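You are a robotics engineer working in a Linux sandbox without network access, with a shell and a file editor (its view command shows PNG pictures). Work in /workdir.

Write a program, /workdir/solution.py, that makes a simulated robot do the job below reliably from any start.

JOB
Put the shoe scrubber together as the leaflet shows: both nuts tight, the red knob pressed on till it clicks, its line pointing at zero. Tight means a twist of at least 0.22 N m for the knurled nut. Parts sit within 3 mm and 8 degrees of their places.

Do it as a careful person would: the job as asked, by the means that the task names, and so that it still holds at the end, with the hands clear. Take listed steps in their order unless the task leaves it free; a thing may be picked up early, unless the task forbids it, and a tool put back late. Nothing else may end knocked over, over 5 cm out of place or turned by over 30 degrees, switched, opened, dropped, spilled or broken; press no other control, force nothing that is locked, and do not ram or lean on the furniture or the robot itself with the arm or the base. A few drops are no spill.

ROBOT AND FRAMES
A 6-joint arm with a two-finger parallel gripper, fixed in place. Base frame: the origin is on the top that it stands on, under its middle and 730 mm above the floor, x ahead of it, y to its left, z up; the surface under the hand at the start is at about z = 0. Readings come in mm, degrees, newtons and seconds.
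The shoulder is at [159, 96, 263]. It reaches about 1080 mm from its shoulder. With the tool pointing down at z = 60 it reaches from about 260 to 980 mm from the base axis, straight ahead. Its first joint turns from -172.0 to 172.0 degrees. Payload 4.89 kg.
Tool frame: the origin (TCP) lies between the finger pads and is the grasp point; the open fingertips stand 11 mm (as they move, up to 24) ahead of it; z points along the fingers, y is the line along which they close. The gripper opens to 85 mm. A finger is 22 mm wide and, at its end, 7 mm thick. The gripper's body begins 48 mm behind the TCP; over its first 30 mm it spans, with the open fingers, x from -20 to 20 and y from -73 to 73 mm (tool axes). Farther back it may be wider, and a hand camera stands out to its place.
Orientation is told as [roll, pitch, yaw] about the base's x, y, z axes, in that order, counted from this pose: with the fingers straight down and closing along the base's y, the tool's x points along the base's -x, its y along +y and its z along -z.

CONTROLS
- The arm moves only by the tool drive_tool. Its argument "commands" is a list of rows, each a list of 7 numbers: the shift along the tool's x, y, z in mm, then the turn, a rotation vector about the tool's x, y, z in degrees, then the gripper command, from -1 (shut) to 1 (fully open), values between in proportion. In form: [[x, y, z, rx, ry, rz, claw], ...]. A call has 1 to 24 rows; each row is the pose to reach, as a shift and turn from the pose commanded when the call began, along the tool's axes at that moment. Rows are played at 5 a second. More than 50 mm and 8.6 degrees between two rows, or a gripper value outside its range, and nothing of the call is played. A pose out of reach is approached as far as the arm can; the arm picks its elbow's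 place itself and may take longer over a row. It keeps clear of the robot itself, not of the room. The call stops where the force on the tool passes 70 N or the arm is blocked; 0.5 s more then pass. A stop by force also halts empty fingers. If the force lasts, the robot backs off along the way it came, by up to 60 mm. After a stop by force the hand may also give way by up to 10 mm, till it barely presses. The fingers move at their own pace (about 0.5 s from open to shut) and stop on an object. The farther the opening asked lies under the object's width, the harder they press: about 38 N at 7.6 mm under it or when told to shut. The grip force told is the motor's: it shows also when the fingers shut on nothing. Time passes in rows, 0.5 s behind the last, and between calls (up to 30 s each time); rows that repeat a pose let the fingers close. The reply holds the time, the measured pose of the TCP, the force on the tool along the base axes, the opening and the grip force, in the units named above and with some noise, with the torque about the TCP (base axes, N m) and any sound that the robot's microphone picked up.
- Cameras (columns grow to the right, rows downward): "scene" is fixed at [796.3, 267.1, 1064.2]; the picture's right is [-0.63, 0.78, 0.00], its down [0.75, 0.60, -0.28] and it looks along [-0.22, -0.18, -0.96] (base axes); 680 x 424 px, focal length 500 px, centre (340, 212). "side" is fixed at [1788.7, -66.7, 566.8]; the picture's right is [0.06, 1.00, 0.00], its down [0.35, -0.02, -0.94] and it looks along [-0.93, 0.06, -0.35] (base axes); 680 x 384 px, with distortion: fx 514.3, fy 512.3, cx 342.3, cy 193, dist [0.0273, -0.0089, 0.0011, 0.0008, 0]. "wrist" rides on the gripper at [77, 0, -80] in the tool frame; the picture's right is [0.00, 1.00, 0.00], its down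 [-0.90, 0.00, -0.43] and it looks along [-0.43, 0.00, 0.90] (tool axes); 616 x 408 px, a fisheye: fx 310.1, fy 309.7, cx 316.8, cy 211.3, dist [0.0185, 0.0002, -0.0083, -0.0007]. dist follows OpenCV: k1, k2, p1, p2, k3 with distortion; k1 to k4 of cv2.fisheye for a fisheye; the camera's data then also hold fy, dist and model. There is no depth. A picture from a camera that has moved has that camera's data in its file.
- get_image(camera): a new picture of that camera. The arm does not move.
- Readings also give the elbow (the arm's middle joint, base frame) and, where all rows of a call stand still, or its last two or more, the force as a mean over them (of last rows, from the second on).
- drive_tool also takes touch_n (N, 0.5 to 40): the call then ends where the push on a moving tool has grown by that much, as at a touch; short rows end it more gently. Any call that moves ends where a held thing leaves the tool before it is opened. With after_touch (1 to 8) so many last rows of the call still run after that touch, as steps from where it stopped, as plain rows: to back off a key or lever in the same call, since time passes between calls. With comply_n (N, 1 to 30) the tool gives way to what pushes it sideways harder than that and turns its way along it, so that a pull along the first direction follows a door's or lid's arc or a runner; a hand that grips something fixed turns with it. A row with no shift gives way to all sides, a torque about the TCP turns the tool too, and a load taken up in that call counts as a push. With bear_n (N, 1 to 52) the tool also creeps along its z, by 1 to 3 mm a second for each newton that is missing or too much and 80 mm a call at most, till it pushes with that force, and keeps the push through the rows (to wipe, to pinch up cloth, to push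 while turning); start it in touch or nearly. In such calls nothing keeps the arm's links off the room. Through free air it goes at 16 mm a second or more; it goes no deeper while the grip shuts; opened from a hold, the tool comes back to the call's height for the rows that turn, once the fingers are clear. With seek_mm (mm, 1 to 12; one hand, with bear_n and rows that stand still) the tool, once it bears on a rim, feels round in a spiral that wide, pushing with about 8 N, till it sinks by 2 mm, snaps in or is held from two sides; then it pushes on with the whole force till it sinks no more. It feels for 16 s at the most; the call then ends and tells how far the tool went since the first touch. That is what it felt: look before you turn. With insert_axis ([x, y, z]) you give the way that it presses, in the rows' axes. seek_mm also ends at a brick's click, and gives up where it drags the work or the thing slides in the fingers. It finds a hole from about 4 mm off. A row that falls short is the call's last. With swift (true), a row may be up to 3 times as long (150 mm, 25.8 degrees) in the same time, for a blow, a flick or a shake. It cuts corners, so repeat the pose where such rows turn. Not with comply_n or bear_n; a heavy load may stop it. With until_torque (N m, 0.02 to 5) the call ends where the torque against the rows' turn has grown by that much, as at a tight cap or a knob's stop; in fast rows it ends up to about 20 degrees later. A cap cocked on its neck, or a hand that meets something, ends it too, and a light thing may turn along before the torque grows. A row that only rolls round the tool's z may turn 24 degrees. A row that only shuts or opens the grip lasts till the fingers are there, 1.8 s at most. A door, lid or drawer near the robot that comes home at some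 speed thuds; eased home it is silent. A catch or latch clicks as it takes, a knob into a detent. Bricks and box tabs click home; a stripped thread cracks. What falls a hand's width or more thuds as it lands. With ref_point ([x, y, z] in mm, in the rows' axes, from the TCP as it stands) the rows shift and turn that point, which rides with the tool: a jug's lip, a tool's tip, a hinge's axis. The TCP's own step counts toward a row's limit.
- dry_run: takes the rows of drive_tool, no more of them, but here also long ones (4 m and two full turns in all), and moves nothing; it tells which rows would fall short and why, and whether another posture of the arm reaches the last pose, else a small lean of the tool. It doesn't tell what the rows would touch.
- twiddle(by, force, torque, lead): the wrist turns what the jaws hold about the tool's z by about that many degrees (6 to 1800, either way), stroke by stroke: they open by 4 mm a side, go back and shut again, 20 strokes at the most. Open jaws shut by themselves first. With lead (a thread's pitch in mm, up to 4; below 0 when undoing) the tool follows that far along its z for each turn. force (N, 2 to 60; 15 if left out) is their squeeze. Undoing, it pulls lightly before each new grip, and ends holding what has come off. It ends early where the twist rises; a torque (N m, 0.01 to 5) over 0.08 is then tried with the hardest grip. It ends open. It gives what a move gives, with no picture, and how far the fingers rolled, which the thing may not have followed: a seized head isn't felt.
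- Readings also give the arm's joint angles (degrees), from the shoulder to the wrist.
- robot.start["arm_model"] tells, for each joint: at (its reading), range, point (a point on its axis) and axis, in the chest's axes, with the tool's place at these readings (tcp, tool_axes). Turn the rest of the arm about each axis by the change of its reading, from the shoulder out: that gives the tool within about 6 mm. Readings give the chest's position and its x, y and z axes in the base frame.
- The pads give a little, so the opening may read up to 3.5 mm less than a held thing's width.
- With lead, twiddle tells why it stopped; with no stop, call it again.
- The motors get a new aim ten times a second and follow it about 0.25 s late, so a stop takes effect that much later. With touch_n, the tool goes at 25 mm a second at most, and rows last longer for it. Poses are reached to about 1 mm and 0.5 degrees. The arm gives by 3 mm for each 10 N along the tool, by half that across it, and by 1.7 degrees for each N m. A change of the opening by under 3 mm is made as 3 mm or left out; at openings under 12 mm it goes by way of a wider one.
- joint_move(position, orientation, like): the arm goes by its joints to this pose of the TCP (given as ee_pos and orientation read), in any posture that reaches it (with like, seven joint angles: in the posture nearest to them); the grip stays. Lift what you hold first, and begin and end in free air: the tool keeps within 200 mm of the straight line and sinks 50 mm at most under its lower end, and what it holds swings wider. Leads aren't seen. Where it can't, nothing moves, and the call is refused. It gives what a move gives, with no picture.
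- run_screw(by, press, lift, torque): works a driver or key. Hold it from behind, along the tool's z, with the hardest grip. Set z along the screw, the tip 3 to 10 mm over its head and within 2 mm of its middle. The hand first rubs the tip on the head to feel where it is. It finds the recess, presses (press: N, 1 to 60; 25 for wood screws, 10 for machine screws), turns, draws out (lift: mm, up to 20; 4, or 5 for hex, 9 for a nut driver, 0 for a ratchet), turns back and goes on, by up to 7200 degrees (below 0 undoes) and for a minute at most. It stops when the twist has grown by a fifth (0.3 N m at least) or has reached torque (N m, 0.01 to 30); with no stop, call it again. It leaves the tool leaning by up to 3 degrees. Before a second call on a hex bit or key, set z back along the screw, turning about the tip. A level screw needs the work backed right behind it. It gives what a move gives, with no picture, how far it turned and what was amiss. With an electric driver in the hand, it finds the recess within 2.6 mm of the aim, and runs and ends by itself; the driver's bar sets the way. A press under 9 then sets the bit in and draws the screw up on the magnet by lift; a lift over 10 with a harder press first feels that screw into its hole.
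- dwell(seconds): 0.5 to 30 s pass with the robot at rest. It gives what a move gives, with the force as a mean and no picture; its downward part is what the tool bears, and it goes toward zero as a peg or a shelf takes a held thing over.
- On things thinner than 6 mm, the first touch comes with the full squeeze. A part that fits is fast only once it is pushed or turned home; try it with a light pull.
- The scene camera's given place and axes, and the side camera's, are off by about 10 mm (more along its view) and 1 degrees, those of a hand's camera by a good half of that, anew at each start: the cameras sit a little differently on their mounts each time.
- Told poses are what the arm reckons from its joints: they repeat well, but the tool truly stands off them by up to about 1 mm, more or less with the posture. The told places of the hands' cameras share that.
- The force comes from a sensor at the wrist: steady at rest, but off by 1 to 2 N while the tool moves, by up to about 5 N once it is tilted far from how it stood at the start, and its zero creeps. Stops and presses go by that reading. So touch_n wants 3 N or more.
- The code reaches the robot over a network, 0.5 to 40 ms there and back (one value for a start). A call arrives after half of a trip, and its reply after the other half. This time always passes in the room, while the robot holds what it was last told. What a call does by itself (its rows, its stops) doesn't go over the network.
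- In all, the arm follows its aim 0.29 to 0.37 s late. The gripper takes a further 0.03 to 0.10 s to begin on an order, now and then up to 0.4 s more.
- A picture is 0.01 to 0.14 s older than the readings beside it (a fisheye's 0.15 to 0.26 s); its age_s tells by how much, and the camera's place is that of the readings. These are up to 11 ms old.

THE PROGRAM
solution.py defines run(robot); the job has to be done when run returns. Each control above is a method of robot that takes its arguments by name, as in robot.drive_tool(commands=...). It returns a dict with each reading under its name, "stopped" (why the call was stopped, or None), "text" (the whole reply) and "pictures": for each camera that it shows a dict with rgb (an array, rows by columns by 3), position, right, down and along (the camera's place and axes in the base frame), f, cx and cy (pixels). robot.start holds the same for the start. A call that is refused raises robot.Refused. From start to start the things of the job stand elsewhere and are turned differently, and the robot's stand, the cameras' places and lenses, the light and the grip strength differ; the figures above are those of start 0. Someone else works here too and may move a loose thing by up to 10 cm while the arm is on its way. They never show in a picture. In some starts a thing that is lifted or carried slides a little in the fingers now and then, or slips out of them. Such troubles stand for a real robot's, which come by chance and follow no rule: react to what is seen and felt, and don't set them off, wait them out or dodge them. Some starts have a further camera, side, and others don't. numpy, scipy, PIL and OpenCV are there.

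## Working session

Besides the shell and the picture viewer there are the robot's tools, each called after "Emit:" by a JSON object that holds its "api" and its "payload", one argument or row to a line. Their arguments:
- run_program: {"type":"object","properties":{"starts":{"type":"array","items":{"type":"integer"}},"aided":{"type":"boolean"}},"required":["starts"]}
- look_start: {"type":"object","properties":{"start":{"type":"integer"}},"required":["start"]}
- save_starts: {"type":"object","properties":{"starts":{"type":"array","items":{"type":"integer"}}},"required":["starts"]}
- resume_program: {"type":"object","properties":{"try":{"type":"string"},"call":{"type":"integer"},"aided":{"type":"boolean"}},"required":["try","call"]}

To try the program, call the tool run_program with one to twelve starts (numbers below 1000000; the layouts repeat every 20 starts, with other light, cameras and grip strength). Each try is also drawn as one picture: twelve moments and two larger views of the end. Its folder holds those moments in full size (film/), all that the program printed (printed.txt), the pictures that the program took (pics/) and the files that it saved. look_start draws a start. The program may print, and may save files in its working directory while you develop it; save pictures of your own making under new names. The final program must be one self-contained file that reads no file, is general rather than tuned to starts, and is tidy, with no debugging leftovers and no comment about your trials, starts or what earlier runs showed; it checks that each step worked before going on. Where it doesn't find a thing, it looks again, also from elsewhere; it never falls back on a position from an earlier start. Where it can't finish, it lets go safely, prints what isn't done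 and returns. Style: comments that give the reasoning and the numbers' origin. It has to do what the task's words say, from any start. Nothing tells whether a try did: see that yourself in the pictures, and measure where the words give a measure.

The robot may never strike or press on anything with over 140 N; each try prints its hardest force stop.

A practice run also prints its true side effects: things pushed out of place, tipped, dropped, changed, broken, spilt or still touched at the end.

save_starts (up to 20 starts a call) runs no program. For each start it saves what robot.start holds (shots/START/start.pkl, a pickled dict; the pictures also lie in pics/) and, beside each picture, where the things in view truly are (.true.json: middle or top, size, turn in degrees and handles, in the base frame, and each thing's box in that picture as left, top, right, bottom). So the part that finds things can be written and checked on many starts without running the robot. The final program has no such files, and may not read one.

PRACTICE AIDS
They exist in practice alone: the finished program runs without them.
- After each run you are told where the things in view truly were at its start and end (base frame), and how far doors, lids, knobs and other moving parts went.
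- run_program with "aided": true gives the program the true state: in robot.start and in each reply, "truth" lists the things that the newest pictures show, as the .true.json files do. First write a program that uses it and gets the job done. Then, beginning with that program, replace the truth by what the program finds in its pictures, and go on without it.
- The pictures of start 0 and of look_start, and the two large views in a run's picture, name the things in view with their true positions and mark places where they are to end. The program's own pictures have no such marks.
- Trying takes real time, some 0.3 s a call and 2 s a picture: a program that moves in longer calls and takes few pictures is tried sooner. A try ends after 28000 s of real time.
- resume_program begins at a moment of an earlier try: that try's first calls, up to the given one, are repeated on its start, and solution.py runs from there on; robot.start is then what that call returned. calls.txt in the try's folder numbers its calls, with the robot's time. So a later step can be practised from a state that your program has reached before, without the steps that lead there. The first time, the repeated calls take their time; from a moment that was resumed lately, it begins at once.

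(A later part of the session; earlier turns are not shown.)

```bash
cd /workdir; ls; wc -l src/*; ls runs | tail -30; cat dev/build.sh
```

```text
__pycache__
dev
pics
runs
shots
solution.py
src
start0
tmp
    78 src/a_head.py
   161 src/b_view.py
   183 src/c_fit.py
    83 src/d_models.py
   168 src/e_find.py
   286 src/f_arm.py
   417 src/g_bench.py
   605 src/h_job.py
  1981 total
029_start182
029_start183
029_start184
029_start185
029_start188
035_start179
036_start179
036_start205
036_start206
036_start224
037_start179
037_start201
037_start209
037_start211
037_start213
037_start225
037_start228
037_start229
037_start251
037_start260
040_start179
040_start264
040_start307
040_start312
040_start313
040_start314
040_start315
040_start316
040_start328
040_start341
#!/bin/bash
# dev/sol.py: library with DEV lines; solution.py: dev build (default) or clean final build ("final")
cd /workdir; cat src/*.py > dev/sol.py
if [ "$1" = final ]; then grep -v '  # DEV$' dev/sol.py > solution.py; else cat dev/sol.py dev/hook.py $1 > solution.py; fi
```

```bash
cd /workdir; cat src/a_head.py src/b_view.py src/c_fit.py
```

```text
"""Put the shoe scrubber together as its leaflet shows.

Order of the leaflet: seal collars, blue, yellow and white brush discs, knurled
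nuts, splash guard, then speed knob and soap cup.

The hand camera is first calibrated against the arm's own motion. Every part is
then found by its colours, measured by fitting its edges, measured again in the
fingers, brought home by feel, and looked at in its place before the next step.

Lengths are in mm, angles in degrees, forces in N. A pose is a 4 x 4 matrix.
"""
from itertools import cycle, groupby, islice, product

import cv2
import numpy as np
from scipy.optimize import least_squares
from scipy.spatial.transform import Rotation

UP = np.array([0.0, 0.0, 1.0])


# ------------------------------------------------------------------ geometry

def wrap(angle, period=360.0):
    return (angle + period / 2) % period - period / 2


def rot(axis, angle):
    return Rotation.from_euler(axis, angle, degrees=True).as_matrix()


def pose(position, matrix=None):
    result = np.eye(4)
    result[:3, 3] = position
    if matrix is not None:
        result[:3, :3] = matrix
    return result


def upright(x, y, z, yaw=0.0):
    return pose([x, y, z], rot('z', yaw))


def apply(frame, points):
    return np.asarray(points, float) @ frame[:3, :3].T + frame[:3, 3]


def inverse(frame):
    return pose(-frame[:3, :3].T @ frame[:3, 3], frame[:3, :3].T)


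def yaw_of(frame):
    return np.degrees(np.arctan2(frame[1, 0] - frame[0, 1], frame[0, 0] + frame[1, 1]))


def tilt_of(frame):
    return np.degrees(np.arccos(np.clip(frame[2, 2], -1, 1)))


def heading(angle):
    return np.array([np.cos(np.radians(angle)), np.sin(np.radians(angle)), 0.0])


def apart(a, b):
    """Level distance between two points."""
    return float(np.hypot(a[0] - b[0], a[1] - b[1]))


def nudged(frame, step):
    """The frame shifted by step[:3] and turned by step[3:], along its own axes."""
    return frame @ pose(step[:3], Rotation.from_rotvec(step[3:], degrees=True).as_matrix())


def difference(start, end):
    """The step for which nudged(start, step) is end."""
    change = inverse(start) @ end
    return np.r_[change[:3, 3], Rotation.from_matrix(change[:3, :3]).as_rotvec(degrees=True)]


# ------------------------------------------------------------------ pictures

class View:
    """A picture with its camera. The hand camera's also knows the tool's pose."""

    def __init__(self, picture, tool=None, opening=85.0, mount=np.zeros(6)):
        self.rgb = np.asarray(picture['rgb'], np.uint8)
        self.smooth = cv2.GaussianBlur(self.rgb.astype(np.float32), (0, 0), 0.7)
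        self.focal = np.array([picture['f'], picture.get('fy', picture['f'])], float)
        self.centre = np.array([picture['cx'], picture['cy']], float)
        self.fisheye = picture.get('model') == 'fisheye'
        self.dist = np.asarray(picture.get('dist', np.zeros(4)), float)
        u, _, v = np.linalg.svd(np.stack([picture[k] for k in ('right', 'down', 'along')], 1))
        self.told = pose(picture['position'], u @ v)
        self.tool, self.screens = tool, finger_boxes(opening)
        self.remount(mount)

    def remount(self, mount):
        self.frame = nudged(self.told, mount)
        self.eye = self.frame[:3, 3]

    def bend(self, angle):
        """Factor by which the fisheye stretches a ray's angle off the axis."""
        a2, k = angle * angle, self.dist
        return 1 + a2 * (k[0] + a2 * (k[1] + a2 * (k[2] + a2 * k[3])))

    def project(self, points):
        q = (np.asarray(points, float) - self.eye) @ self.frame[:3, :3]
        if self.fisheye:
            radius = np.hypot(q[..., 0], q[..., 1]) + 1e-9
            angle = np.minimum(np.arctan2(radius, q[..., 2]), 1.4)
            scale = angle * self.bend(angle) / radius
        else:
            scale = 1 / np.maximum(q[..., 2], 1e-3)
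        return q[..., :2] * scale[..., None] * self.focal + self.centre

    def own_rays(self, pixels):
        m = (np.asarray(pixels, float) - self.centre) / self.focal
        radius = np.hypot(m[..., 0], m[..., 1]) + 1e-9
        angle = radius if self.fisheye else np.arctan(radius)
        if self.fisheye:
            for _ in range(6):
                angle = radius / self.bend(angle)
        return np.concatenate([m * (np.sin(angle) / radius)[..., None], np.cos(angle)[..., None]], -1)

    def at_height(self, point, z):
        """Where the line of sight through a point meets the height z."""
        ray = np.asarray(point, float) - self.eye
        return self.eye + ray * ((z - self.eye[2]) / ray[..., 2])[..., None]

    def sees(self, points):
        """Which points lie in the picture and are not behind a screen, which is a box in the tool's axes."""
        points = np.asarray(points, float)
        uv = self.project(points)
        rows, columns = self.rgb.shape[:2]
        seen = (uv[..., 0] > 3) & (uv[..., 0] < columns - 4) & (uv[..., 1] > 3) & (uv[..., 1] < rows - 4)
        if self.fisheye:
            # The lens's image circle ends 1.06 rad off its axis.
            seen &= np.linalg.norm((uv - self.centre) / self.focal, axis=-1) < 1.03
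        if self.tool is not None:
            to_tool = inverse(self.tool)
            eye, ends = apply(to_tool, self.eye), apply(to_tool, points)
            for low, high in self.screens:
                seen &= ~crosses_box(eye, ends, low, high)
        return seen

    def sample(self, uv):
        uv = np.asarray(uv, np.float32)
        return cv2.remap(self.smooth, uv[..., 0], uv[..., 1], cv2.INTER_CUBIC, borderMode=cv2.BORDER_REPLICATE)

    def flatten(self, frame, half_x, half_y, cell):
        """The x-y plane of a frame as a map (rows along y), its seen cells and their points."""
        x, y = np.meshgrid(np.arange(-half_x, half_x + cell / 2, cell), np.arange(-half_y, half_y + cell / 2, cell))
        points = apply(frame, np.stack([x, y, 0 * x], -1))
        return self.sample(self.project(points)), self.sees(points), points


def tip_reach(opening):
    """How far the fingertips stand ahead of the TCP: they swing on 57 mm links, from 11 to 24 mm."""
    return np.sqrt(56.8 ** 2 - (opening / 2 - 5.4) ** 2) - 32.3


def finger_boxes(opening):
    """Boxes, in the tool's axes, around the pads, the knuckles and the palm."""
    tip, inner = tip_reach(opening), opening / 2
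    boxes = [([-22, -75, -90], [22, 75, -46])]
    for side in (-1, 1):
        for x, y0, y1, z0, z1 in ((12, inner - 0.5, inner + 13, tip - 40, tip + 1.5),
                                  (21, inner - 9, inner + 36, -50, tip - 37)):
            boxes.append(([-x, min(side * y0, side * y1), z0], [x, max(side * y0, side * y1), z1]))
    return boxes


def crosses_box(eye, ends, low, high):
    """Whether the lines from eye to ends pass through an axis-parallel box."""
    way = ends - eye
    way = np.where(np.abs(way) < 1e-9, 1e-9, way)
    a, b = (np.asarray(low) - eye) / way, (np.asarray(high) - eye) / way
    enter, leave = np.minimum(a, b).max(-1), np.maximum(a, b).min(-1)
    return (enter < leave) & (enter < 1) & (leave > 0)


def calibrate(views):
    """The hand camera's true seat (a step in its own axes) and the number of matches that agree with it.

    The arm's motion between pictures is known, so the two rays to any spot seen
    twice must meet; the seat is the one that makes them meet best.
    """
    sift = cv2.SIFT_create(1500, contrastThreshold=0.015, enable_precise_upscale=True)
    spots = []
    for view in views:
        view.remount(np.zeros(6))
        keys, looks = sift.detectAndCompute(cv2.cvtColor(view.smooth, cv2.COLOR_RGB2GRAY).astype(np.uint8), None)
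        rays = view.own_rays(np.array([k.pt for k in keys]))
        clear = view.sees(apply(view.frame, rays * 300))
        spots.append((rays[clear], looks[clear]))
    first, second, rays_a, rays_b = [], [], [], []
    for i, one in enumerate(views):
        for j, other in enumerate(views[:i]):
            pairs = [(m.queryIdx, m.trainIdx) for m, n in cv2.BFMatcher().knnMatch(spots[i][1], spots[j][1], k=2)
                     if m.distance < 0.75 * n.distance]
            if not pairs:
                continue
            a, b = spots[i][0][np.array(pairs)[:, 0]], spots[j][0][np.array(pairs)[:, 1]]
            p, q = closest_points(one.eye, a @ one.frame[:3, :3].T, other.eye, b @ other.frame[:3, :3].T)
            # True matches lie on the table's things, and miss by no more than the seat's error explains.
            ceiling = min(one.eye[2], other.eye[2]) - 60
            sound = (np.linalg.norm(p - q, axis=1) < 30) & (p[:, 2] > -60) & (p[:, 2] < ceiling)
            first += [i] * sound.sum()
            second += [j] * sound.sum()
            rays_a.append(a[sound])
            rays_b.append(b[sound])
    if len(first) < 60:
        return np.zeros(6), 0
    rays_a, rays_b = np.vstack(rays_a), np.vstack(rays_b)

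    def misses(seat):
        frames = np.array([nudged(view.told, seat) for view in views])
        a = np.einsum('nij,nj->ni', frames[first, :3, :3], rays_a)
        b = np.einsum('nij,nj->ni', frames[second, :3, :3], rays_b)
        between = frames[second, :3, 3] - frames[first, :3, 3]
        across_a, across_b = np.cross(between, a), np.cross(between, b)
        return views[0].focal[0] * (across_a * b).sum(1) / np.sqrt((across_a ** 2 + across_b ** 2).sum(1))

    # The seat is off by about 5 mm and 0.6 degrees; that weak pull settles what the views leave open.
    pull = 0.3 / np.array([5, 5, 5, 0.6, 0.6, 0.6])
    seat = np.zeros(6)
    for pixels in (4, 1, 0.5):
        seat = least_squares(lambda s: np.r_[misses(s), s * pull], seat, loss='cauchy', f_scale=pixels).x
    return seat, int((np.abs(misses(seat)) < 0.8).sum())


def closest_points(start_a, rays_a, start_b, rays_b):
    between = start_b - start_a
    cos = (rays_a * rays_b).sum(-1)
    along_a, along_b = rays_a @ between, rays_b @ between
    sin2 = 1 - cos * cos + 1e-9
    return (start_a + rays_a * ((along_a - cos * along_b) / sin2)[..., None],
            start_b + rays_b * ((cos * along_a - along_b) / sin2)[..., None])


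# ------------------------------------------------------------------ fitting edges
# An edge model is a table with one row a sample: point (3), direction along the
# edge (3), direction out of the surface (3) and what is expected across it.

# Inside is darker, brighter, redder, bluer or just different; a bright line; a dark dot.
DARK, BRIGHT, REDDER, BLUER, ANY, LINE, DOT = range(7)


def edge_rows(points, along, out, kind):
    points = np.atleast_2d(np.asarray(points, float))
    return np.hstack([points, np.broadcast_to(along, points.shape), np.broadcast_to(out, points.shape),
                      np.full((len(points), 1), kind)])


def circle(radius, z, kind, count=36, at=(0, 0), hole=False):
    angle = (np.arange(count) + 0.5) * 2 * np.pi / count
    out = np.stack([np.cos(angle), np.sin(angle), 0 * angle], 1)
    return edge_rows(out * radius + [at[0], at[1], z], np.cross(UP, out), -out if hole else out, kind)


def line(start, end, out, kind, count):
    start, end = np.array(start, float), np.array(end, float)
    share = (np.arange(count)[:, None] + 0.5) / count
    return edge_rows(start + (end - start) * share, (end - start) / np.linalg.norm(end - start), out, kind)


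def rectangle(x0, x1, y0, y1, z, kind, counts, inset=0.0, hole=False):
    s = -1 if hole else 1
    return np.vstack([line([x0 + inset, y0, z], [x1 - inset, y0, z], [0, -s, 0], kind, counts[0]),
                      line([x0 + inset, y1, z], [x1 - inset, y1, z], [0, s, 0], kind, counts[0]),
                      line([x0, y0 + inset, z], [x0, y1 - inset, z], [-s, 0, 0], kind, counts[1]),
                      line([x1, y0 + inset, z], [x1, y1 - inset, z], [s, 0, 0], kind, counts[1])])


def facing(edges, eye):
    """Whether the wall under each sample is turned toward the eye."""
    return ((eye - edges[:, :3]) * edges[:, 6:9]).sum(1) > 0


def outline(edges, foot, eye):
    """Outline of a wall whose top edge is given: its foot where the wall is seen, else its top."""
    edges = edges.copy()
    edges[facing(edges, eye), 2] = foot
    return edges


def hidden_by_drum(points, eye, at, radius, z0, z1):
    """Whether an upright cylinder stands between the eye and the points."""
    way = points - eye
    drop = np.minimum(way[:, 2], -1e-6)
    enter, leave = np.clip((z1 - eye[2]) / drop, 0, 1), np.clip((z0 - eye[2]) / drop, 0, 1)
    level = way[:, :2]
    share = np.clip(level @ (np.asarray(at) - eye[:2]) / ((level ** 2).sum(1) + 1e-9), enter, leave)
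    return (leave > enter) & (np.linalg.norm(eye[:2] + level * share[:, None] - at, axis=1) < radius)


def edge_profiles(view, frame, edges, reach):
    """Strength of each sample's edge at half-pixel steps across it."""
    points = apply(frame, edges[:, :3])
    uv = view.project(points)
    along = view.project(points + 0.5 * edges[:, 3:6] @ frame[:3, :3].T) - uv
    along /= np.linalg.norm(along, axis=1, keepdims=True) + 1e-9
    across = np.stack([-along[:, 1], along[:, 0]], 1)
    out = view.project(points + 0.5 * edges[:, 6:9] @ frame[:3, :3].T) - uv
    across *= np.where((across * out).sum(1) < 0, -1, 1)[:, None]
    steps = np.arange(-2 * int(reach) - 5, 2 * int(reach) + 6) / 2
    row = uv[:, None] + across[:, None] * steps[:, None]
    colour = sum(view.sample(row + side * along[:, None]) for side in (-1, 0, 1)) / 3
    # The logarithm makes an edge on a black part count like one on a white part.
    level = np.log(np.maximum(colour, 0) + 25)
    gain = 1 / (colour.mean((1, 2), keepdims=True) + 25)
    slope = (colour[:, 5:-3] - colour[:, 3:-5]) * gain
    grey = slope.mean(2)
    ridge = (level[:, 4:-4] - (level[:, :-8] + level[:, 8:]) / 2).mean(2)
    red = slope[..., 1:].mean(2) - slope[..., 0]
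    blue = slope[..., 0] - slope[..., 2]
    kind = edges[:, 9, None]
    strength = np.select([kind == DARK, kind == BRIGHT, kind == REDDER, kind == BLUER, kind == LINE, kind == DOT],
                         [grey, -grey, red, blue, ridge, -ridge], np.sqrt((slope ** 2).mean(2)))
    return uv, across, steps[4:-4], strength


def find_edges(view, frame, edges, reach):
    """For each sample: the pixel of the edge near it, the direction across, and its strength."""
    uv, across, steps, strength = edge_profiles(view, frame, edges, reach)
    middle = strength[:, 1:-1]
    peaks = (middle >= strength[:, :-2]) & (middle > strength[:, 2:])
    merit = np.where(peaks, middle, 0) * np.exp(-0.7 * (steps[1:-1] / reach) ** 2)
    best = merit.argmax(1)
    n = np.arange(len(uv))
    before, top, after = strength[n, best], strength[n, best + 1], strength[n, best + 2]
    shift = np.clip(0.5 * (before - after) / np.minimum(before - 2 * top + after, -1e-9), -0.5, 0.5)
    uv = uv + across * (steps[best + 1] + shift / 2)[:, None]
    # Through the lens's blur, a side that is burnt out to white spills over the edge by most of a pixel.
    inner, outer = (ramp(view.sample(uv[:, None] + side * across[:, None]), 244, 251).mean(2) for side in (-2.5, 2.5))
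    return uv + 0.8 * across * (outer - inner), across, np.where(merit[n, best] > 0, top, 0)


class Fit:
    """A fitted pose, the share of the model's edges found on it and how many were in sight."""

    def __init__(self, frame, share, count):
        self.frame, self.share, self.count = frame, share, count
        self.at, self.yaw = frame[:3, 3], yaw_of(frame)


def fit_edges(views, model, frame, leeway, reaches=(4, 3, 2, 2)):
    """Move a model's frame till its edges lie on those of the pictures.

    model(eye) gives the edges seen from a point of its frame. leeway tells how
    far the frame may plausibly move in each of its six ways; reaches tells, round
    by round, within how many pixels the edges are looked for.
    """
    anchor = frame
    stiffness = 1 / np.maximum(np.asarray(leeway, float), 1e-3)
    share, count = 0.0, 0
    for reach in reaches:
        found = []
        for view in views:
            edges = model(apply(inverse(frame), view.eye))
            edges = edges[view.sees(apply(frame, edges[:, :3]))]
            if len(edges):
                found.append((view, edges[:, :3], *find_edges(view, frame, edges, reach)))
        if not found:
            return Fit(frame, 0.0, 0)
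        strength = np.concatenate([f[4] for f in found])

        def misses(trial):
            return np.concatenate([((view.project(apply(trial, points)) - uv) * across).sum(1)
                                   for view, points, uv, across, _ in found])

        for _ in range(3):
            miss = misses(frame)
            slopes = np.stack([misses(nudged(frame, 0.01 * way)) - miss for way in np.eye(6)], 1) / 0.01
            # Neighbouring samples err alike, so each counts as good to a pixel only.
            weight = np.clip(strength / 0.06, 0, 1) ** 2 / (1 + (miss / (0.3 * reach)) ** 2) ** 2
            normal = slopes.T @ (slopes * weight[:, None]) + np.diag(stiffness ** 2)
            pull = slopes.T @ (miss * weight) + stiffness ** 2 * difference(anchor, frame)
            frame = nudged(frame, -np.linalg.solve(normal, pull))
        # Grain makes peaks of about 0.015; a true edge stands out from that.
        share, count = float(np.mean((np.abs(misses(frame)) < 0.9) & (strength > 0.025))), len(strength)
    return Fit(frame, share, count)


def edges_as_seen(view, model, frame):
    """A fitted model's edges, moved onto those of the picture. From this close, no model is exact to a pixel."""
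    edges = model(apply(inverse(frame), view.eye))
    edges = edges[view.sees(apply(frame, edges[:, :3]))]
    uv, across, strength = find_edges(view, frame, edges, 2)
    here = view.project(apply(frame, edges[:, :3]))
    millimetre_out = view.project(apply(frame, edges[:, :3] + edges[:, 6:9])) - here
    edges[:, :3] += edges[:, 6:9] * (((uv - here) * across).sum(1) / (millimetre_out * across).sum(1))[:, None]
    return edges[strength > 0.04]


def square_turn(views, frame):
    """By how much a square hole is turned from a frame's axes: the commonest direction of its edges.

    Both edges of its chamfer run alike, so it does not matter which of them catches the light.
    """
    angles, weights = [], []
    for view in views:
        rgb, seen, points = view.flatten(frame, 12, 12, 0.25)
        level = cv2.GaussianBlur(np.log(np.maximum(rgb, 0) + 25), (0, 0), 2.5)
        along_y, along_x = np.gradient(level, axis=(0, 1))
        near_hole = seen & (np.linalg.norm(points - frame[:3, 3], axis=-1) < 10.5)
        doubled = ((along_x + 1j * along_y) ** 2).sum(-1)[near_hole]
        angles.append(np.degrees(np.angle(doubled)) / 2)
        weights.append(np.abs(doubled))
    turns = np.arange(-45, 45, 0.25)
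    votes, _ = np.histogram(wrap(np.concatenate(angles), 90), np.r_[turns, 45] - 0.125, weights=np.concatenate(weights))
    return turns[(np.exp(-0.5 * (wrap(turns[:, None] - turns, 90) / 5) ** 2) @ votes).argmax()]


def line_turn(view, frame):
    """By how much the knob's white line is turned from a frame's y: the way to the pale spots on its red face."""
    rgb, _, points = view.flatten(frame, 13, 13, 0.25)
    spots = apply(inverse(frame), points) @ [1, 1j, 0]
    face = np.abs(spots) < 12
    pale = rgb[face][:, 1:].sum(1) / (rgb[face][:, 0] + 8)
    red, white = np.percentile(pale, [50, 99])
    return wrap(np.degrees(np.angle(ramp(pale, (red + white) / 2, white + 0.01) @ spots[face])) - 90)
```

```bash
cd /workdir; cat src/d_models.py src/e_find.py
```

```text
# ------------------------------------------------------------------ the scrubber's shapes
# Measured on the parts. The base's frame lies on the table under its middle, x toward
# the teal panel, y toward the guard's channel. A part's frame lies in the middle of its top.

BASE_HALF, PANEL_Z, DECK_Z = (160.0, 85.0), 57.5, 58.0
SPINDLES = ((-100.0, -14.0), (30.0, -14.0))
SPINDLE_HALF, SHOULDER_Z, SPINDLE_TOP = 6.0, 146.0, 164.0
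RING, RING_TOP = (124.0, 42.0), 70.0
CHANNEL, CHANNEL_TOP = (-35.0, 62.0), 74.0
KNOB_PIN, KNOB_PIN_TOP, KNOB_TOP = (124.0, -40.0), 70.0, 80.0
NUT_TOP, THREAD_PITCH, NUT_TURNS = 172.0, 1.25, 6
GUARD_HALF, GUARD_HEIGHT = 99.5, 110.0
HUB, NUT_CAP = 15.0, 8.0  # radii of a collar's or disc's hub and of a nut's red cap


def base_edges(eye, stacks):
    """Edges of the base that stay in sight when its spindles are stacked to these heights."""
    pin = np.array([*KNOB_PIN, PANEL_Z])
    drain = [[-35.2 + 6 * i, -58 + 6 * j, DECK_Z] for i in (-1, 0, 1) for j in (-1, 0, 1)]
    parts = [outline(circle(25.5, RING_TOP, DARK, 40, RING), PANEL_Z, eye),
             outline(circle(21.3, RING_TOP - 1.5, DARK, 40, RING, hole=True), PANEL_Z, eye),
             outline(rectangle(-140.3, 70.3, 54.5, 69.4, CHANNEL_TOP, DARK, (30, 4), 2), DECK_Z, eye),
             outline(circle(7.8, 59.0, ANY, 16, KNOB_PIN), PANEL_Z, eye),
             edge_rows(drain, [1, 0, 0], [0, 1, 0], DOT), edge_rows(drain, [0, 1, 0], [1, 0, 0], DOT),
             line(pin + [0, 18.5, 0], pin + [0, 21.5, 0], [1, 0, 0], LINE, 3)]
    for (x, y), top in zip(SPINDLES, stacks):
        for i, j in ((1, 1), (1, -1), (-1, 1), (-1, -1)):
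            corner = np.array([x + i * SPINDLE_HALF, y + j * SPINDLE_HALF])
            if top < 130 and ((eye[:2] - corner) * [i, j] > 0).any():
                count = int(140 - top) // 6 + 2
                parts.append(line([*corner, top + 4], [*corner, SHOULDER_Z - 5], [i, -j, 0], ANY, count))
    edges = np.vstack(parts)
    hidden = np.zeros(len(edges), bool)
    for at, top in zip(SPINDLES, stacks):
        off_spindle = np.linalg.norm(edges[:, :2] - at, axis=1) > 12
        hidden |= off_spindle & hidden_by_drum(edges[:, :3], eye, at, 10, DECK_Z, SPINDLE_TOP + 8)
        if top > DECK_Z:
            hidden |= hidden_by_drum(edges[:, :3], eye, at, 44 if top > 80 else 27, DECK_Z, top - 2)
    return edges[~hidden]


def square_hole(half, kind):
    return rectangle(-half, half, -half, half, 0, kind, (8, 8), 1.0, hole=True)


def collar_edges(eye):
    flange = outline(circle(24.8, -13.2, DARK, 36), -14.3, eye)
    return np.vstack([square_hole(6.9, ANY), circle(14.4, 0, ANY, 24),
                      flange[~hidden_by_drum(flange[:, :3], eye, (0, 0), HUB + 1, -13, 0)]])


def disc_edges(eye):
    core = circle(22, -13, BRIGHT, 20)
    return np.vstack([square_hole(6.5, BRIGHT), circle(HUB, 0, ANY, 28),
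                      core[~hidden_by_drum(core[:, :3], eye, (0, 0), HUB + 1, -13, 0)]])


def nut_edges(eye):
    return np.vstack([circle(NUT_CAP, 0, REDDER, 32), circle(15, -0.5, ANY, 20)])


def knob_edges(eye):
    """The knob's white line runs from its middle toward its y."""
    rim, face = circle(15.4, -1.5, REDDER, 40), circle(14.1, 0, ANY, 32)
    round_edges = np.vstack([rim[~facing(rim, eye)], face[facing(face, eye)]])
    return np.vstack([round_edges[(round_edges[:, 1] < 0) | (np.abs(round_edges[:, 0]) > 3)],
                      line([-1.3, 3.5, 0], [-1.3, 14, 0], [-1, 0, 0], BRIGHT, 10),
                      line([1.3, 3.5, 0], [1.3, 14, 0], [1, 0, 0], BRIGHT, 10),
                      line([-0.6, 2.2, 0], [0.6, 2.2, 0], [0, -1, 0], BRIGHT, 2)])


def cup_edges(eye):
    return np.vstack([circle(20.8, -0.7, ANY, 40), circle(18.4, -0.7, BRIGHT, 40, hole=True)])


def guard_edges(eye):
    """The guard's top runs along its x. A side that is turned to the eye shows the face below instead."""
    top = rectangle(-GUARD_HALF, GUARD_HALF, -1.9, 1.9, 0, BLUER, (30, 4), 0.8)
    ends = [line([x, 0, -8], [x, 0, -85], [np.sign(x), 0, 0], BLUER, 8) for x in (-GUARD_HALF, GUARD_HALF)]
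    steep = abs(eye[1]) < 0.25 * eye[2]
    top = top[steep | ~facing(top, eye)]
    return top if abs(eye[1]) < 20 else np.vstack([top, *ends])


# ------------------------------------------------------------------ finding things by their colours

def ramp(value, low, high):
    return np.clip((value - low) / (high - low), 0, 1)


# How much a pixel is of each colour, from u = log(red / green) and v = log(green / blue), which do not
# change with the light. As (u, v), blue is (-0.45, -0.6), teal (-0.45, -0.07), yellow (0.2, 1.2), the cup's
# orange (0.4, 0.3) to (0.9, 1), red (0.9, 0) and the wood (0.2, 0.3). Colour casts shift these by about 0.05.
TINTS = {'blue': lambda u, v: ramp(-v, 0.2, 0.38) * ramp(-u, 0.05, 0.2),
         'teal': lambda u, v: ramp(-u, 0.13, 0.27) * ramp(v - 0.4 * u, -0.04, 0.03),
         'yellow': lambda u, v: ramp(v, 0.5, 0.8) * ramp(u, 0.46, 0.36),
         'warm': lambda u, v: ramp(u, 0.27, 0.38),
         'red': lambda u, v: ramp(u, 0.33, 0.55) * ramp(v, 0.36, 0.24),
         'grey': lambda u, v: ramp(np.hypot(u, v), 0.26, 0.14),
         'wood': lambda u, v: ramp(u, 0.06, 0.14) * ramp(v, 0.12, 0.2),
         'cool': lambda u, v: np.clip(-u - v, 0, 0.3)}


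class Chart:
    """A view's colours, laid out on level planes around a point. Heights count from that point's."""

    def __init__(self, view, centre, reach, cell=2.5):
        self.view, self.centre, self.reach, self.cell = view, np.asarray(centre, float), reach, cell
        self.planes = {}

    def layer(self, tint, z):
        """A tint, or the logarithm of the 'light', on a plane, and which of its cells are seen."""
        if z not in self.planes:
            rgb, seen, _ = self.view.flatten(pose(self.centre + z * UP), self.reach, self.reach, self.cell)
            self.planes[z] = cv2.split(np.log(np.maximum(rgb, 0) + 8)), seen
        (red, green, blue), seen = self.planes[z]
        # Overexposure clips the red channel first, which leaves a red thing pink with under half of its u.
        pink = ramp(red, np.log(240), np.log(256)) * ramp(green - blue, 0.15, 0.08)
        u = (red - green) * (1 + 1.5 * pink)
        values = (red + green + blue) / 3 if tint == 'light' else TINTS[tint](u, green - blue)
        return values, seen.astype(np.float32)

    def points(self, rows, columns, z):
        return self.centre + np.stack([columns, rows, 0 * rows], -1) * self.cell + [-self.reach, -self.reach, z]

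    def mean(self, tint, z, kernel, power=1, needed=0.8):
        """Mean of a tint under a kernel, for each place of it; NaN where too little is seen."""
        values, seen = self.layer(tint, z)
        kernel = kernel.astype(np.float32) / kernel.sum()
        total, share = (cv2.filter2D(layer, -1, kernel, borderType=cv2.BORDER_CONSTANT)
                        for layer in (values ** power * seen, seen))
        return total / np.where(share > needed, share, np.nan)

    def offsets(self, reach):
        steps = np.arange(-int(reach / self.cell), int(reach / self.cell) + 1) * self.cell
        return np.meshgrid(steps, steps)

    def ring(self, tint, z, inner, outer, power=1):
        radius = np.hypot(*self.offsets(outer))
        return self.mean(tint, z, (radius >= inner) & (radius <= outer), power, 0.5 if inner > 15 else 0.8)

    def unevenness(self, z, inner, outer):
        variance = self.ring('light', z, inner, outer, 2) - self.ring('light', z, inner, outer) ** 2
        return np.sqrt(np.maximum(variance, 0))

    def peaks(self, score, z, least):
        """(score, point) of the local bests, best first."""
        score = np.nan_to_num(score).astype(np.float32)
        best = (score >= cv2.dilate(score, np.ones((int(50 / self.cell) | 1,) * 2))) & (score > least)
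        return sorted(zip(score[best].tolist(), self.points(*np.nonzero(best), z)), key=lambda peak: -peak[0])


# Each score is a product of conditions, and near 1 where the part stands.

def coloured_disc_score(tint):
    def score(chart):
        return (chart.ring(tint, 26, 9, 19) * ramp(chart.ring(tint, 14, 25, 38), 0.1, 1)
                * (1 - chart.ring(tint, 8, 47, 56)))
    return score


def white_disc_score(chart):
    """A bright core with a dark hole, among grey bristles."""
    core = chart.ring('light', 24, 10, 18)
    return (np.tanh((core - chart.ring('light', 14, 27, 38) - chart.unevenness(14, 27, 38) / 2).clip(0) / 0.2)
            * np.tanh((core - chart.ring('light', 30, 0, 5)).clip(0) / 0.25)
            * chart.ring('grey', 24, 0, 20) * ramp(chart.ring('grey', 14, 25, 36), 0.2, 0.7)
            * ramp(chart.unevenness(24, 10, 18), 0.45, 0.15))


def collar_score(chart):
    """A dark patch, as dark toward its rim as within, on an even ground."""
    ground = chart.ring('light', 2, 30, 37) - chart.unevenness(2, 30, 37) / 2
    patch = np.maximum(chart.ring('light', 6, 17, 23), chart.ring('light', 14, 0, 14))
    return (np.tanh((ground - patch).clip(0) / 0.25) * chart.ring('grey', 10, 0, 21)
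            * ramp(chart.ring('red', 24, 0, 14), 0.08, 0.01) * ramp(chart.unevenness(10, 8, 21), 0.45, 0.2))


def nut_score(chart):
    """A red cap on a dark body."""
    body = chart.ring('light', 22, 11, 15.5)
    return (ramp(chart.ring('red', 24, 0, 6), 0.05, 1) * ramp(chart.ring('red', 24, 11.5, 16), 0.5, 0)
            * np.tanh((chart.ring('light', 2, 27, 34) - body).clip(0) / 0.3))


def knob_score(chart):
    return ramp(chart.ring('red', 22, 0, 14), 0.4, 0.95) * ramp(chart.ring('red', 12, 24, 32), 0.5, 0)


def cup_score(chart):
    """A warm patch that takes in both the cup's mouth and its foot; the knob is too small for that."""
    return (ramp(chart.ring('warm', 48, 0, 21), 0.4, 1) * ramp(chart.ring('warm', 4, 0, 19), 0.4, 1)
            * (1 - chart.ring('warm', 26, 36, 44)))


def search_base(view, centre, reach):
    """(score, frame) of the base: a teal panel and a teal rim around a deck that is not teal."""
    chart = Chart(view, [*centre[:2], 0], reach, 5.0)
    teal, seen = chart.layer('teal', PANEL_Z)
    east, north = chart.offsets(230)
    best = (0.0, upright(*centre[:2], 0))
    for yaw in range(0, 360, 4):
        cos, sin, _ = heading(yaw)
        x, y = east * cos + north * sin, north * cos - east * sin
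        beyond = np.maximum(np.abs(x) - BASE_HALF[0], np.abs(y) - BASE_HALF[1])
        zones = ((0.6, (beyond < -3) & (x > 84)), (0.4, (beyond < 0) & (beyond > -9) & (x < 84)),
                 (-0.8, (beyond < -16) & (x < 68)), (-0.4, (beyond > 15) & (beyond < 40)))
        kernel = sum(weight * zone / zone.sum() for weight, zone in zones).astype(np.float32)
        score = cv2.filter2D(teal * seen, -1, kernel, borderType=cv2.BORDER_CONSTANT)
        cell = np.unravel_index(score.argmax(), score.shape)
        if score[cell] > best[0]:
            best = (float(score[cell]), upright(*chart.points(*cell, 0), yaw))
    return best


def search_guard(charts, z):
    """Likely (score, frame) of the guard's top: lines as long as it, bluer in each chart than what lies beyond."""
    first = charts[0]
    east, north = first.offsets(first.reach)
    layers = []
    for chart in charts:
        # The base and the blue discs are bluish too, but far more so than the clear guard.
        foreign = np.maximum(chart.layer('teal', z)[0], chart.layer('blue', z)[0])
        layers.append(np.dstack([*chart.layer('cool', z), cv2.dilate(cv2.blur(foreign, (3, 3)), np.ones((7, 7)))]))
    along = np.arange(-50, 51) * first.cell
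    kernel = (np.abs(along) < GUARD_HALF) * first.cell / (2 * GUARD_HALF)
    kernel -= (np.abs(along) > GUARD_HALF + 3) * kernel.max()
    lines = []
    for yaw in range(180):
        frame = upright(*(first.centre + z * UP), yaw)
        cos, sin, _ = heading(yaw)
        where = [((offset + first.reach) / first.cell).astype(np.float32)
                 for offset in (east * cos - north * sin, east * sin + north * cos)]
        contrasts = []
        for chart, layer in zip(charts, layers):
            cool, seen, foreign = cv2.split(cv2.remap(layer, *where, cv2.INTER_LINEAR))
            far_side = north > apply(inverse(frame), chart.view.eye)[1]
            beyond = np.where(far_side, np.roll(cool, -3, 0), np.roll(cool, 3, 0))
            contrast = np.tanh((cool - beyond).clip(0) / 0.08) * ramp(foreign, 0.9, 0.6)
            contrasts.append(np.where(seen > 0.99, contrast, 0.3))
        score = cv2.filter2D(np.min(contrasts, 0), -1, kernel[None], borderType=cv2.BORDER_CONSTANT)
        lines += [(float(score[cell]), frame @ upright(east[cell], north[cell], 0))
                  for cell in enumerate(score.argmax(1)) if score[cell] > 0.45]
    distinct = []
    for score, frame in sorted(lines, key=lambda found: -found[0]):
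        steps = [np.abs(difference(other, frame)) for _, other in distinct]
        if len(distinct) < 6 and all(step[1] > 12 or 12 < step[5] < 168 for step in steps):
            distinct.append((score, frame))
    return distinct
```

```bash
cd /workdir; cat src/f_arm.py
```

```text
# ------------------------------------------------------------------ the arm

FINGERS_DOWN = np.diag([-1.0, 1.0, -1.0])
TRAVEL_Z = 235.0  # TCP height at which a hanging disc passes 20 mm over the nuts
# From the robot's arm_model: first axis, shoulder height, the two links, the wrist's
# offsets across and along the arm's plane, and the length from the wrist to the TCP.
AXIS = np.array([60.0, 0.0, 0.0])
SHOULDER_HEIGHT, UPPER_ARM, FOREARM = 263.0, 425.0, 392.0
WRIST_ACROSS, WRIST_ALONG, HAND = 133.8, 100.0, 242.0
# The elbow's range of 2 to 164 degrees as a distance from the shoulder, the nearest that the
# wrist may come to the arm's column, and the last joint's range, each with a little to spare.
SPAN, NEAREST_WRIST, LAST_JOINT = (155.0, 808.0), 195.0, 172.0
# With the first joint turned farther right than this, the arm comes close to the mast on the robot's stand.
MAST_AT = -113.0
# A wall may stand close behind the robot, so the elbow swings back hardly beyond the
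# shoulder's housing, unless the work itself lies too near for that.
ELBOW_ROOM = 40.0
# Close to the column, the robot keeps these corners of the hand camera and of the gripper out of its shoulder.
SHOULDER_RADIUS = 72.0
HAND_CORNERS = [[x, side * y, z] for side in (-1, 1)
                for x, y, z in ((100, 40, -62), (100, 40, -110), (0, 92, -30), (0, 92, -80))]


def hand_pose(position, yaw, lean=0.0):
    """Fingers down; the camera sits opposite to heading(yaw). A positive lean lowers the camera's side."""
    return pose(position, rot('z', yaw) @ FINGERS_DOWN @ rot('y', -lean))


class Posture:
    """How the arm stands for a tool pose: its first and last joint, and where wrist and elbow are."""

    def __init__(self, tool):
        wrist = tool[:3, 3] - HAND * tool[:3, 2]
        radius = max(apart(wrist, AXIS), WRIST_ACROSS + 1)
        self.first = bearing_of(wrist) - np.degrees(np.arcsin(WRIST_ACROSS / radius))
        ahead, across = heading(self.first), heading(self.first + 90)
        # The wrist's middle link is square to the fingers and lies in the arm's plane.
        link = (tool[:3, 2] @ ahead) * UP - tool[2, 2] * ahead
        link /= np.linalg.norm(link)
        self.last = np.degrees(np.arctan2(link @ tool[:3, 1], -link @ tool[:3, 0]))
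        shoulder = AXIS + SHOULDER_HEIGHT * UP
        forearm_end = wrist - WRIST_ALONG * link - WRIST_ACROSS * across - shoulder
        span = np.linalg.norm(forearm_end)
        bend = np.arccos(min((UPPER_ARM ** 2 + span ** 2 - FOREARM ** 2) / (2 * UPPER_ARM * span), 1))
        self.elbow_back = -UPPER_ARM * np.cos(np.arctan2(forearm_end[2], forearm_end @ ahead) + bend)
        corners = apply(tool, HAND_CORNERS) - shoulder
        shoulder_gap = np.hypot(corners @ ahead, corners[:, 2]).min() - SHOULDER_RADIUS
        # How far the arm is from being too stretched or too folded, and from any limit at all.
        self.outward = SPAN[1] - span
        self.inward = min(span - SPAN[0], radius - NEAREST_WRIST, shoulder_gap)
        self.spare = min(self.outward, self.inward, LAST_JOINT - abs(self.last), self.first - MAST_AT)


def bearing_of(point):
    return np.degrees(np.arctan2(point[1], point[0] - AXIS[0]))


def facing_yaw(point):
    """The hand's yaw with the last joint in the middle of its range."""
    return Posture(hand_pose(point, 0)).first


def reachable(tool):
    return Posture(tool).spare >= 0


def within_reach(tool, elbow_room=np.inf):
    """The pose, drawn toward or away from the arm's column as far as the elbow needs."""
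    tool = tool.copy()
    for _ in range(150):
        arm = Posture(tool)
        if arm.outward < 5:
            tool[:3, 3] -= heading(arm.first) * min(6 - arm.outward, 20)
        elif arm.inward < 3 or arm.elbow_back > elbow_room:
            tool[:3, 3] += 2 * heading(bearing_of(tool[:3, 3] - HAND * tool[:3, 2]))
        else:
            break
    return tool


def raised(frame, height):
    return pose(frame[:3, 3] + height * UP, frame[:3, :3])


def at_height(frame, z):
    return raised(frame, z - frame[2, 3])


def swung(tool, angle):
    """The pose after a turn of the first joint alone."""
    return upright(*AXIS, angle) @ pose(-AXIS) @ tool


def backed(tool, distance):
    return nudged(tool, [0, 0, -distance, 0, 0, 0])


def between(start, end, share):
    """A pose part of the way. A long way is an arc about the column, which keeps the arm from folding up."""
    def angles(tool):
        # The yaw is counted so that it never winds past the last joint's ends.
        result, arm = Rotation.from_matrix(tool[:3, :3] @ FINGERS_DOWN).as_euler('ZYX', degrees=True), Posture(tool)
        result[0] = arm.first - arm.last + wrap(result[0] - arm.first + arm.last)
        return result

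    def mix(measure):
        return measure(start) + (measure(end) - measure(start)) * share

    at, matrix = mix(lambda tool: tool[:3, 3]), rot('ZYX', mix(angles)) @ FINGERS_DOWN
    if apart(start[:3, 3], end[:3, 3]) < 80:
        # Above the work there is room to swerve, where a turn would swing the hand into the shoulder.
        return within_reach(pose(at, matrix)) if at[2] > TRAVEL_Z - 15 else pose(at, matrix)
    bearing, radius = mix(lambda tool: np.array([bearing_of(tool[:3, 3]), apart(tool[:3, 3], AXIS)]))
    return within_reach(pose(AXIS + radius * heading(bearing) + at[2] * UP, matrix))


def route(waypoints, step):
    """Poses along the legs, about a step apart and within a row's limits of 50 mm and 8.6 degrees."""
    poses = []
    for start, end in zip(waypoints, waypoints[1:]):
        whole = difference(start, end)
        count = int(max(np.linalg.norm(whole[:3]) / step, np.linalg.norm(whole[3:]) / 7.5)) + 1
        while True:
            leg = [start, *[between(start, end, share) for share in np.arange(1, count) / count], end]
            sizes = np.linalg.norm(np.reshape([difference(p, q) for p, q in zip(leg, leg[1:])], (-1, 2, 3)), axis=2)
            if count > 90 or (sizes < [48, 8.4]).all():
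                break
            count += count // 6 + 1
        poses += leg[1:]
    return poses


def hand_points(opening):
    """Points all over the pads, knuckles, body and camera, in the tool's axes."""
    tip, inner = tip_reach(opening), opening / 2
    boxes = [([-11, inner, tip - 37], [11, inner + 9, tip]), ([-11, -inner - 9, tip - 37], [11, -inner, tip]),
             ([-20, inner - 5, -78], [20, inner + 31, tip - 37]), ([-20, -inner - 31, -78], [20, 5 - inner, tip - 37]),
             ([-20, -45, -78], [20, 45, -48]), ([-42, -45, -140], [42, 45, -78]), ([30, -40, -110], [100, 40, -62])]
    grids = [np.meshgrid(*[np.linspace(a, b, int((b - a) / 14) + 2) for a, b in zip(low, high)]) for low, high in boxes]
    return np.vstack([np.stack(grid, -1).reshape(-1, 3) for grid in grids])


class Block:
    """Room taken from the table up to a height: a rectangle about a frame, widened by a radius."""

    def __init__(self, frame, top, radius=0.0, half=(0.0, 0.0)):
        self.to_own, self.top = inverse(upright(*frame[:2, 3], 0, yaw_of(frame))), top
        self.radius, self.half = radius, np.array(half)

    def distance(self, points):
        beside = np.maximum(np.abs(apply(self.to_own, points)[..., :2]) - self.half, 0)
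        level, above = np.linalg.norm(beside, axis=-1) - self.radius, points[..., 2] - self.top
        return np.where((level > 0) & (above > 0), np.hypot(level, above), np.maximum(level, above))


def clearance(tool, points, blocks):
    """Least distance of points in the tool's axes from the blocks, as far as it is under 50 mm."""
    points = apply(tool, points)
    reach = np.linalg.norm(points[:, :2] - tool[:2, 3], axis=1).max() + 50
    near = [block for block in blocks if block.distance(tool[:3, 3] * [1, 1, 0]) < reach]
    return min([50, *[block.distance(points).min() for block in near]])


class Trouble(Exception):
    """A step went wrong in a way that another attempt may mend."""


class Arm:
    """The robot's controls, with rows worked out from the measured pose."""

    def __init__(self, robot):
        self.robot = robot
        self.claw = 1.0
        self.mount = np.zeros(6)
        self.gripped = None  # the opening on the part that is held
        self.heard = ''
        self.longest_step = 40.0
        self.read(robot.start)

    def read(self, reply):
        self.tool = pose(reply['ee_pos'], rot('xyz', reply['orientation']) @ FINGERS_DOWN)
        self.at = self.tool[:3, 3]
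        self.opening = reply['width']
        self.force = np.array(reply.get('mean force', reply['force']), float)
        self.twist = reply['wrist_torque'][2]
        self.last_joint = reply['joint angles'][-1]
        self.stopped = reply['stopped']
        self.heard += str(reply.get('heard', ''))
        if self.gripped is not None and self.opening < max(self.gripped - 8, 1.5):
            self.gripped = None
            raise Trouble('the part slipped out of the fingers')

    def rows(self, poses):
        return [[*map(float, difference(self.tool, p)), self.claw] for p in poses]

    def play(self, poses, **options):
        self.read(self.robot.drive_tool(commands=self.rows(poses), **options))

    def move(self, *waypoints, step=40.0, hold=0, **options):
        """Go through the poses and rest for some rows; false if something stopped the hand."""
        poses = route([self.tool, *waypoints], min(step, self.longest_step))
        while poses:
            # 20 rows turn less than a half circle, and leave room for the resting rows.
            batch, poses = poses[:20], poses[20:]
            self.play(batch + batch[-1:] * (0 if poses else hold), **options)
            if self.stopped:
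                return False
        return True

    def travel(self, *waypoints, step=40.0, hold=3):
        """Go through free air. Where the arm is held up, it goes a little way back as it came."""
        start, target = self.tool, waypoints[-1]
        free = self.move(*waypoints, step=step, hold=hold)
        # Having borne a load, the arm may stand some millimetres beside its aim.
        if free and 3 < np.linalg.norm(self.at - target[:3, 3]) < 25:
            free = self.move(target, step=10, hold=hold)
        if not free:
            # Something unseen stands about, so from now on the arm goes at 50 mm a second at most.
            self.longest_step = 10.0
        if not free or np.linalg.norm(self.at - target[:3, 3]) > 8:
            way = [start, *route([start, *waypoints], 40)]
            here = max(np.argmin([np.linalg.norm(difference(self.tool, tool)) for tool in way]), 1)
            self.move(*way[max(here - 3, 0):here][::-1], step=20)
            raise Trouble('the arm was held up on its way')

    def turned_over(self):
        """Whether the wrist is in the other of its two postures, in which the last joint is half a turn off."""
        return abs(Posture(self.tool).last - self.last_joint) > 90

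    def change_posture(self, at):
        """Go by the joints to a point, with the fingers down and the wrist as Posture takes it to be."""
        first = float(facing_yaw(at))
        self.read(self.robot.joint_move(position=at.tolist(), orientation=[0, 0, first],
                                        like=[first, 0, 0, 90, 90, 90, 0]))

    def can_follow(self, waypoints):
        """Asks the robot, which also knows its own stand."""
        poses = [self.tool]
        for start, end in zip([self.tool, *waypoints], waypoints):
            leg = route([start, end], 40)
            poses += leg[::-max(len(leg) // 4, 1)][::-1]
        return 'fall short' not in self.robot.dry_run(commands=self.rows(poses[1:][-24:]))['text']

    def settle(self, target):
        """Close the gap left by a long move; false if it stays. The motors aim in steps of 1.1 mm and 0.5 degrees."""
        for _ in range(3):
            gap = difference(self.tool, target)
            if apart(self.at, target[:3, 3]) < 0.7 and abs(gap[2]) < 1 and np.abs(gap[3:]).max() < 0.45:
                break
            self.move(target, hold=2)
        return np.abs(difference(self.tool, target)[:3]).max() < 2

    def aim_opening(self, width):
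        self.claw = float(np.clip(width / 42.5 - 1, -1, 1))

    def set_opening(self, width):
        self.aim_opening(width)
        self.play([self.tool] * 4)

    def grip(self, width):
        """Shut the fingers on a thing of this width. The pads give, so the opening may read 3.5 mm less."""
        self.set_opening(0)
        if not max(width - 4, 1.5) < self.opening < width + 2.5:
            raise Trouble(f'the fingers shut to {self.opening} mm instead of {width}')
        self.gripped = self.opening

    def release(self, width):
        self.gripped = None
        self.aim_opening(width)
        # A pressing arm is sprung by about 1 mm for each 2 N, which would else stay in its aim.
        self.play([raised(self.tool, max(self.force[2] - 6, 0) / 2)] * 4)

    def twiddle(self, angle, torque, lead):
        """Spin a nut with a light squeeze, and return how far the fingers rolled."""
        reply = self.robot.twiddle(by=angle, force=15, torque=torque, lead=lead)
        self.read(reply)
        self.aim_opening(self.opening)
        return abs(reply.get('fingers rolled', 0.0))

    def look_at_scene(self):
        return View(self.robot.get_image(camera='scene')['pictures']['scene'])

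    def look(self):
        picture = self.robot.get_image(camera='wrist')['pictures']['wrist']
        return View(picture, self.tool, self.opening, self.mount)
```

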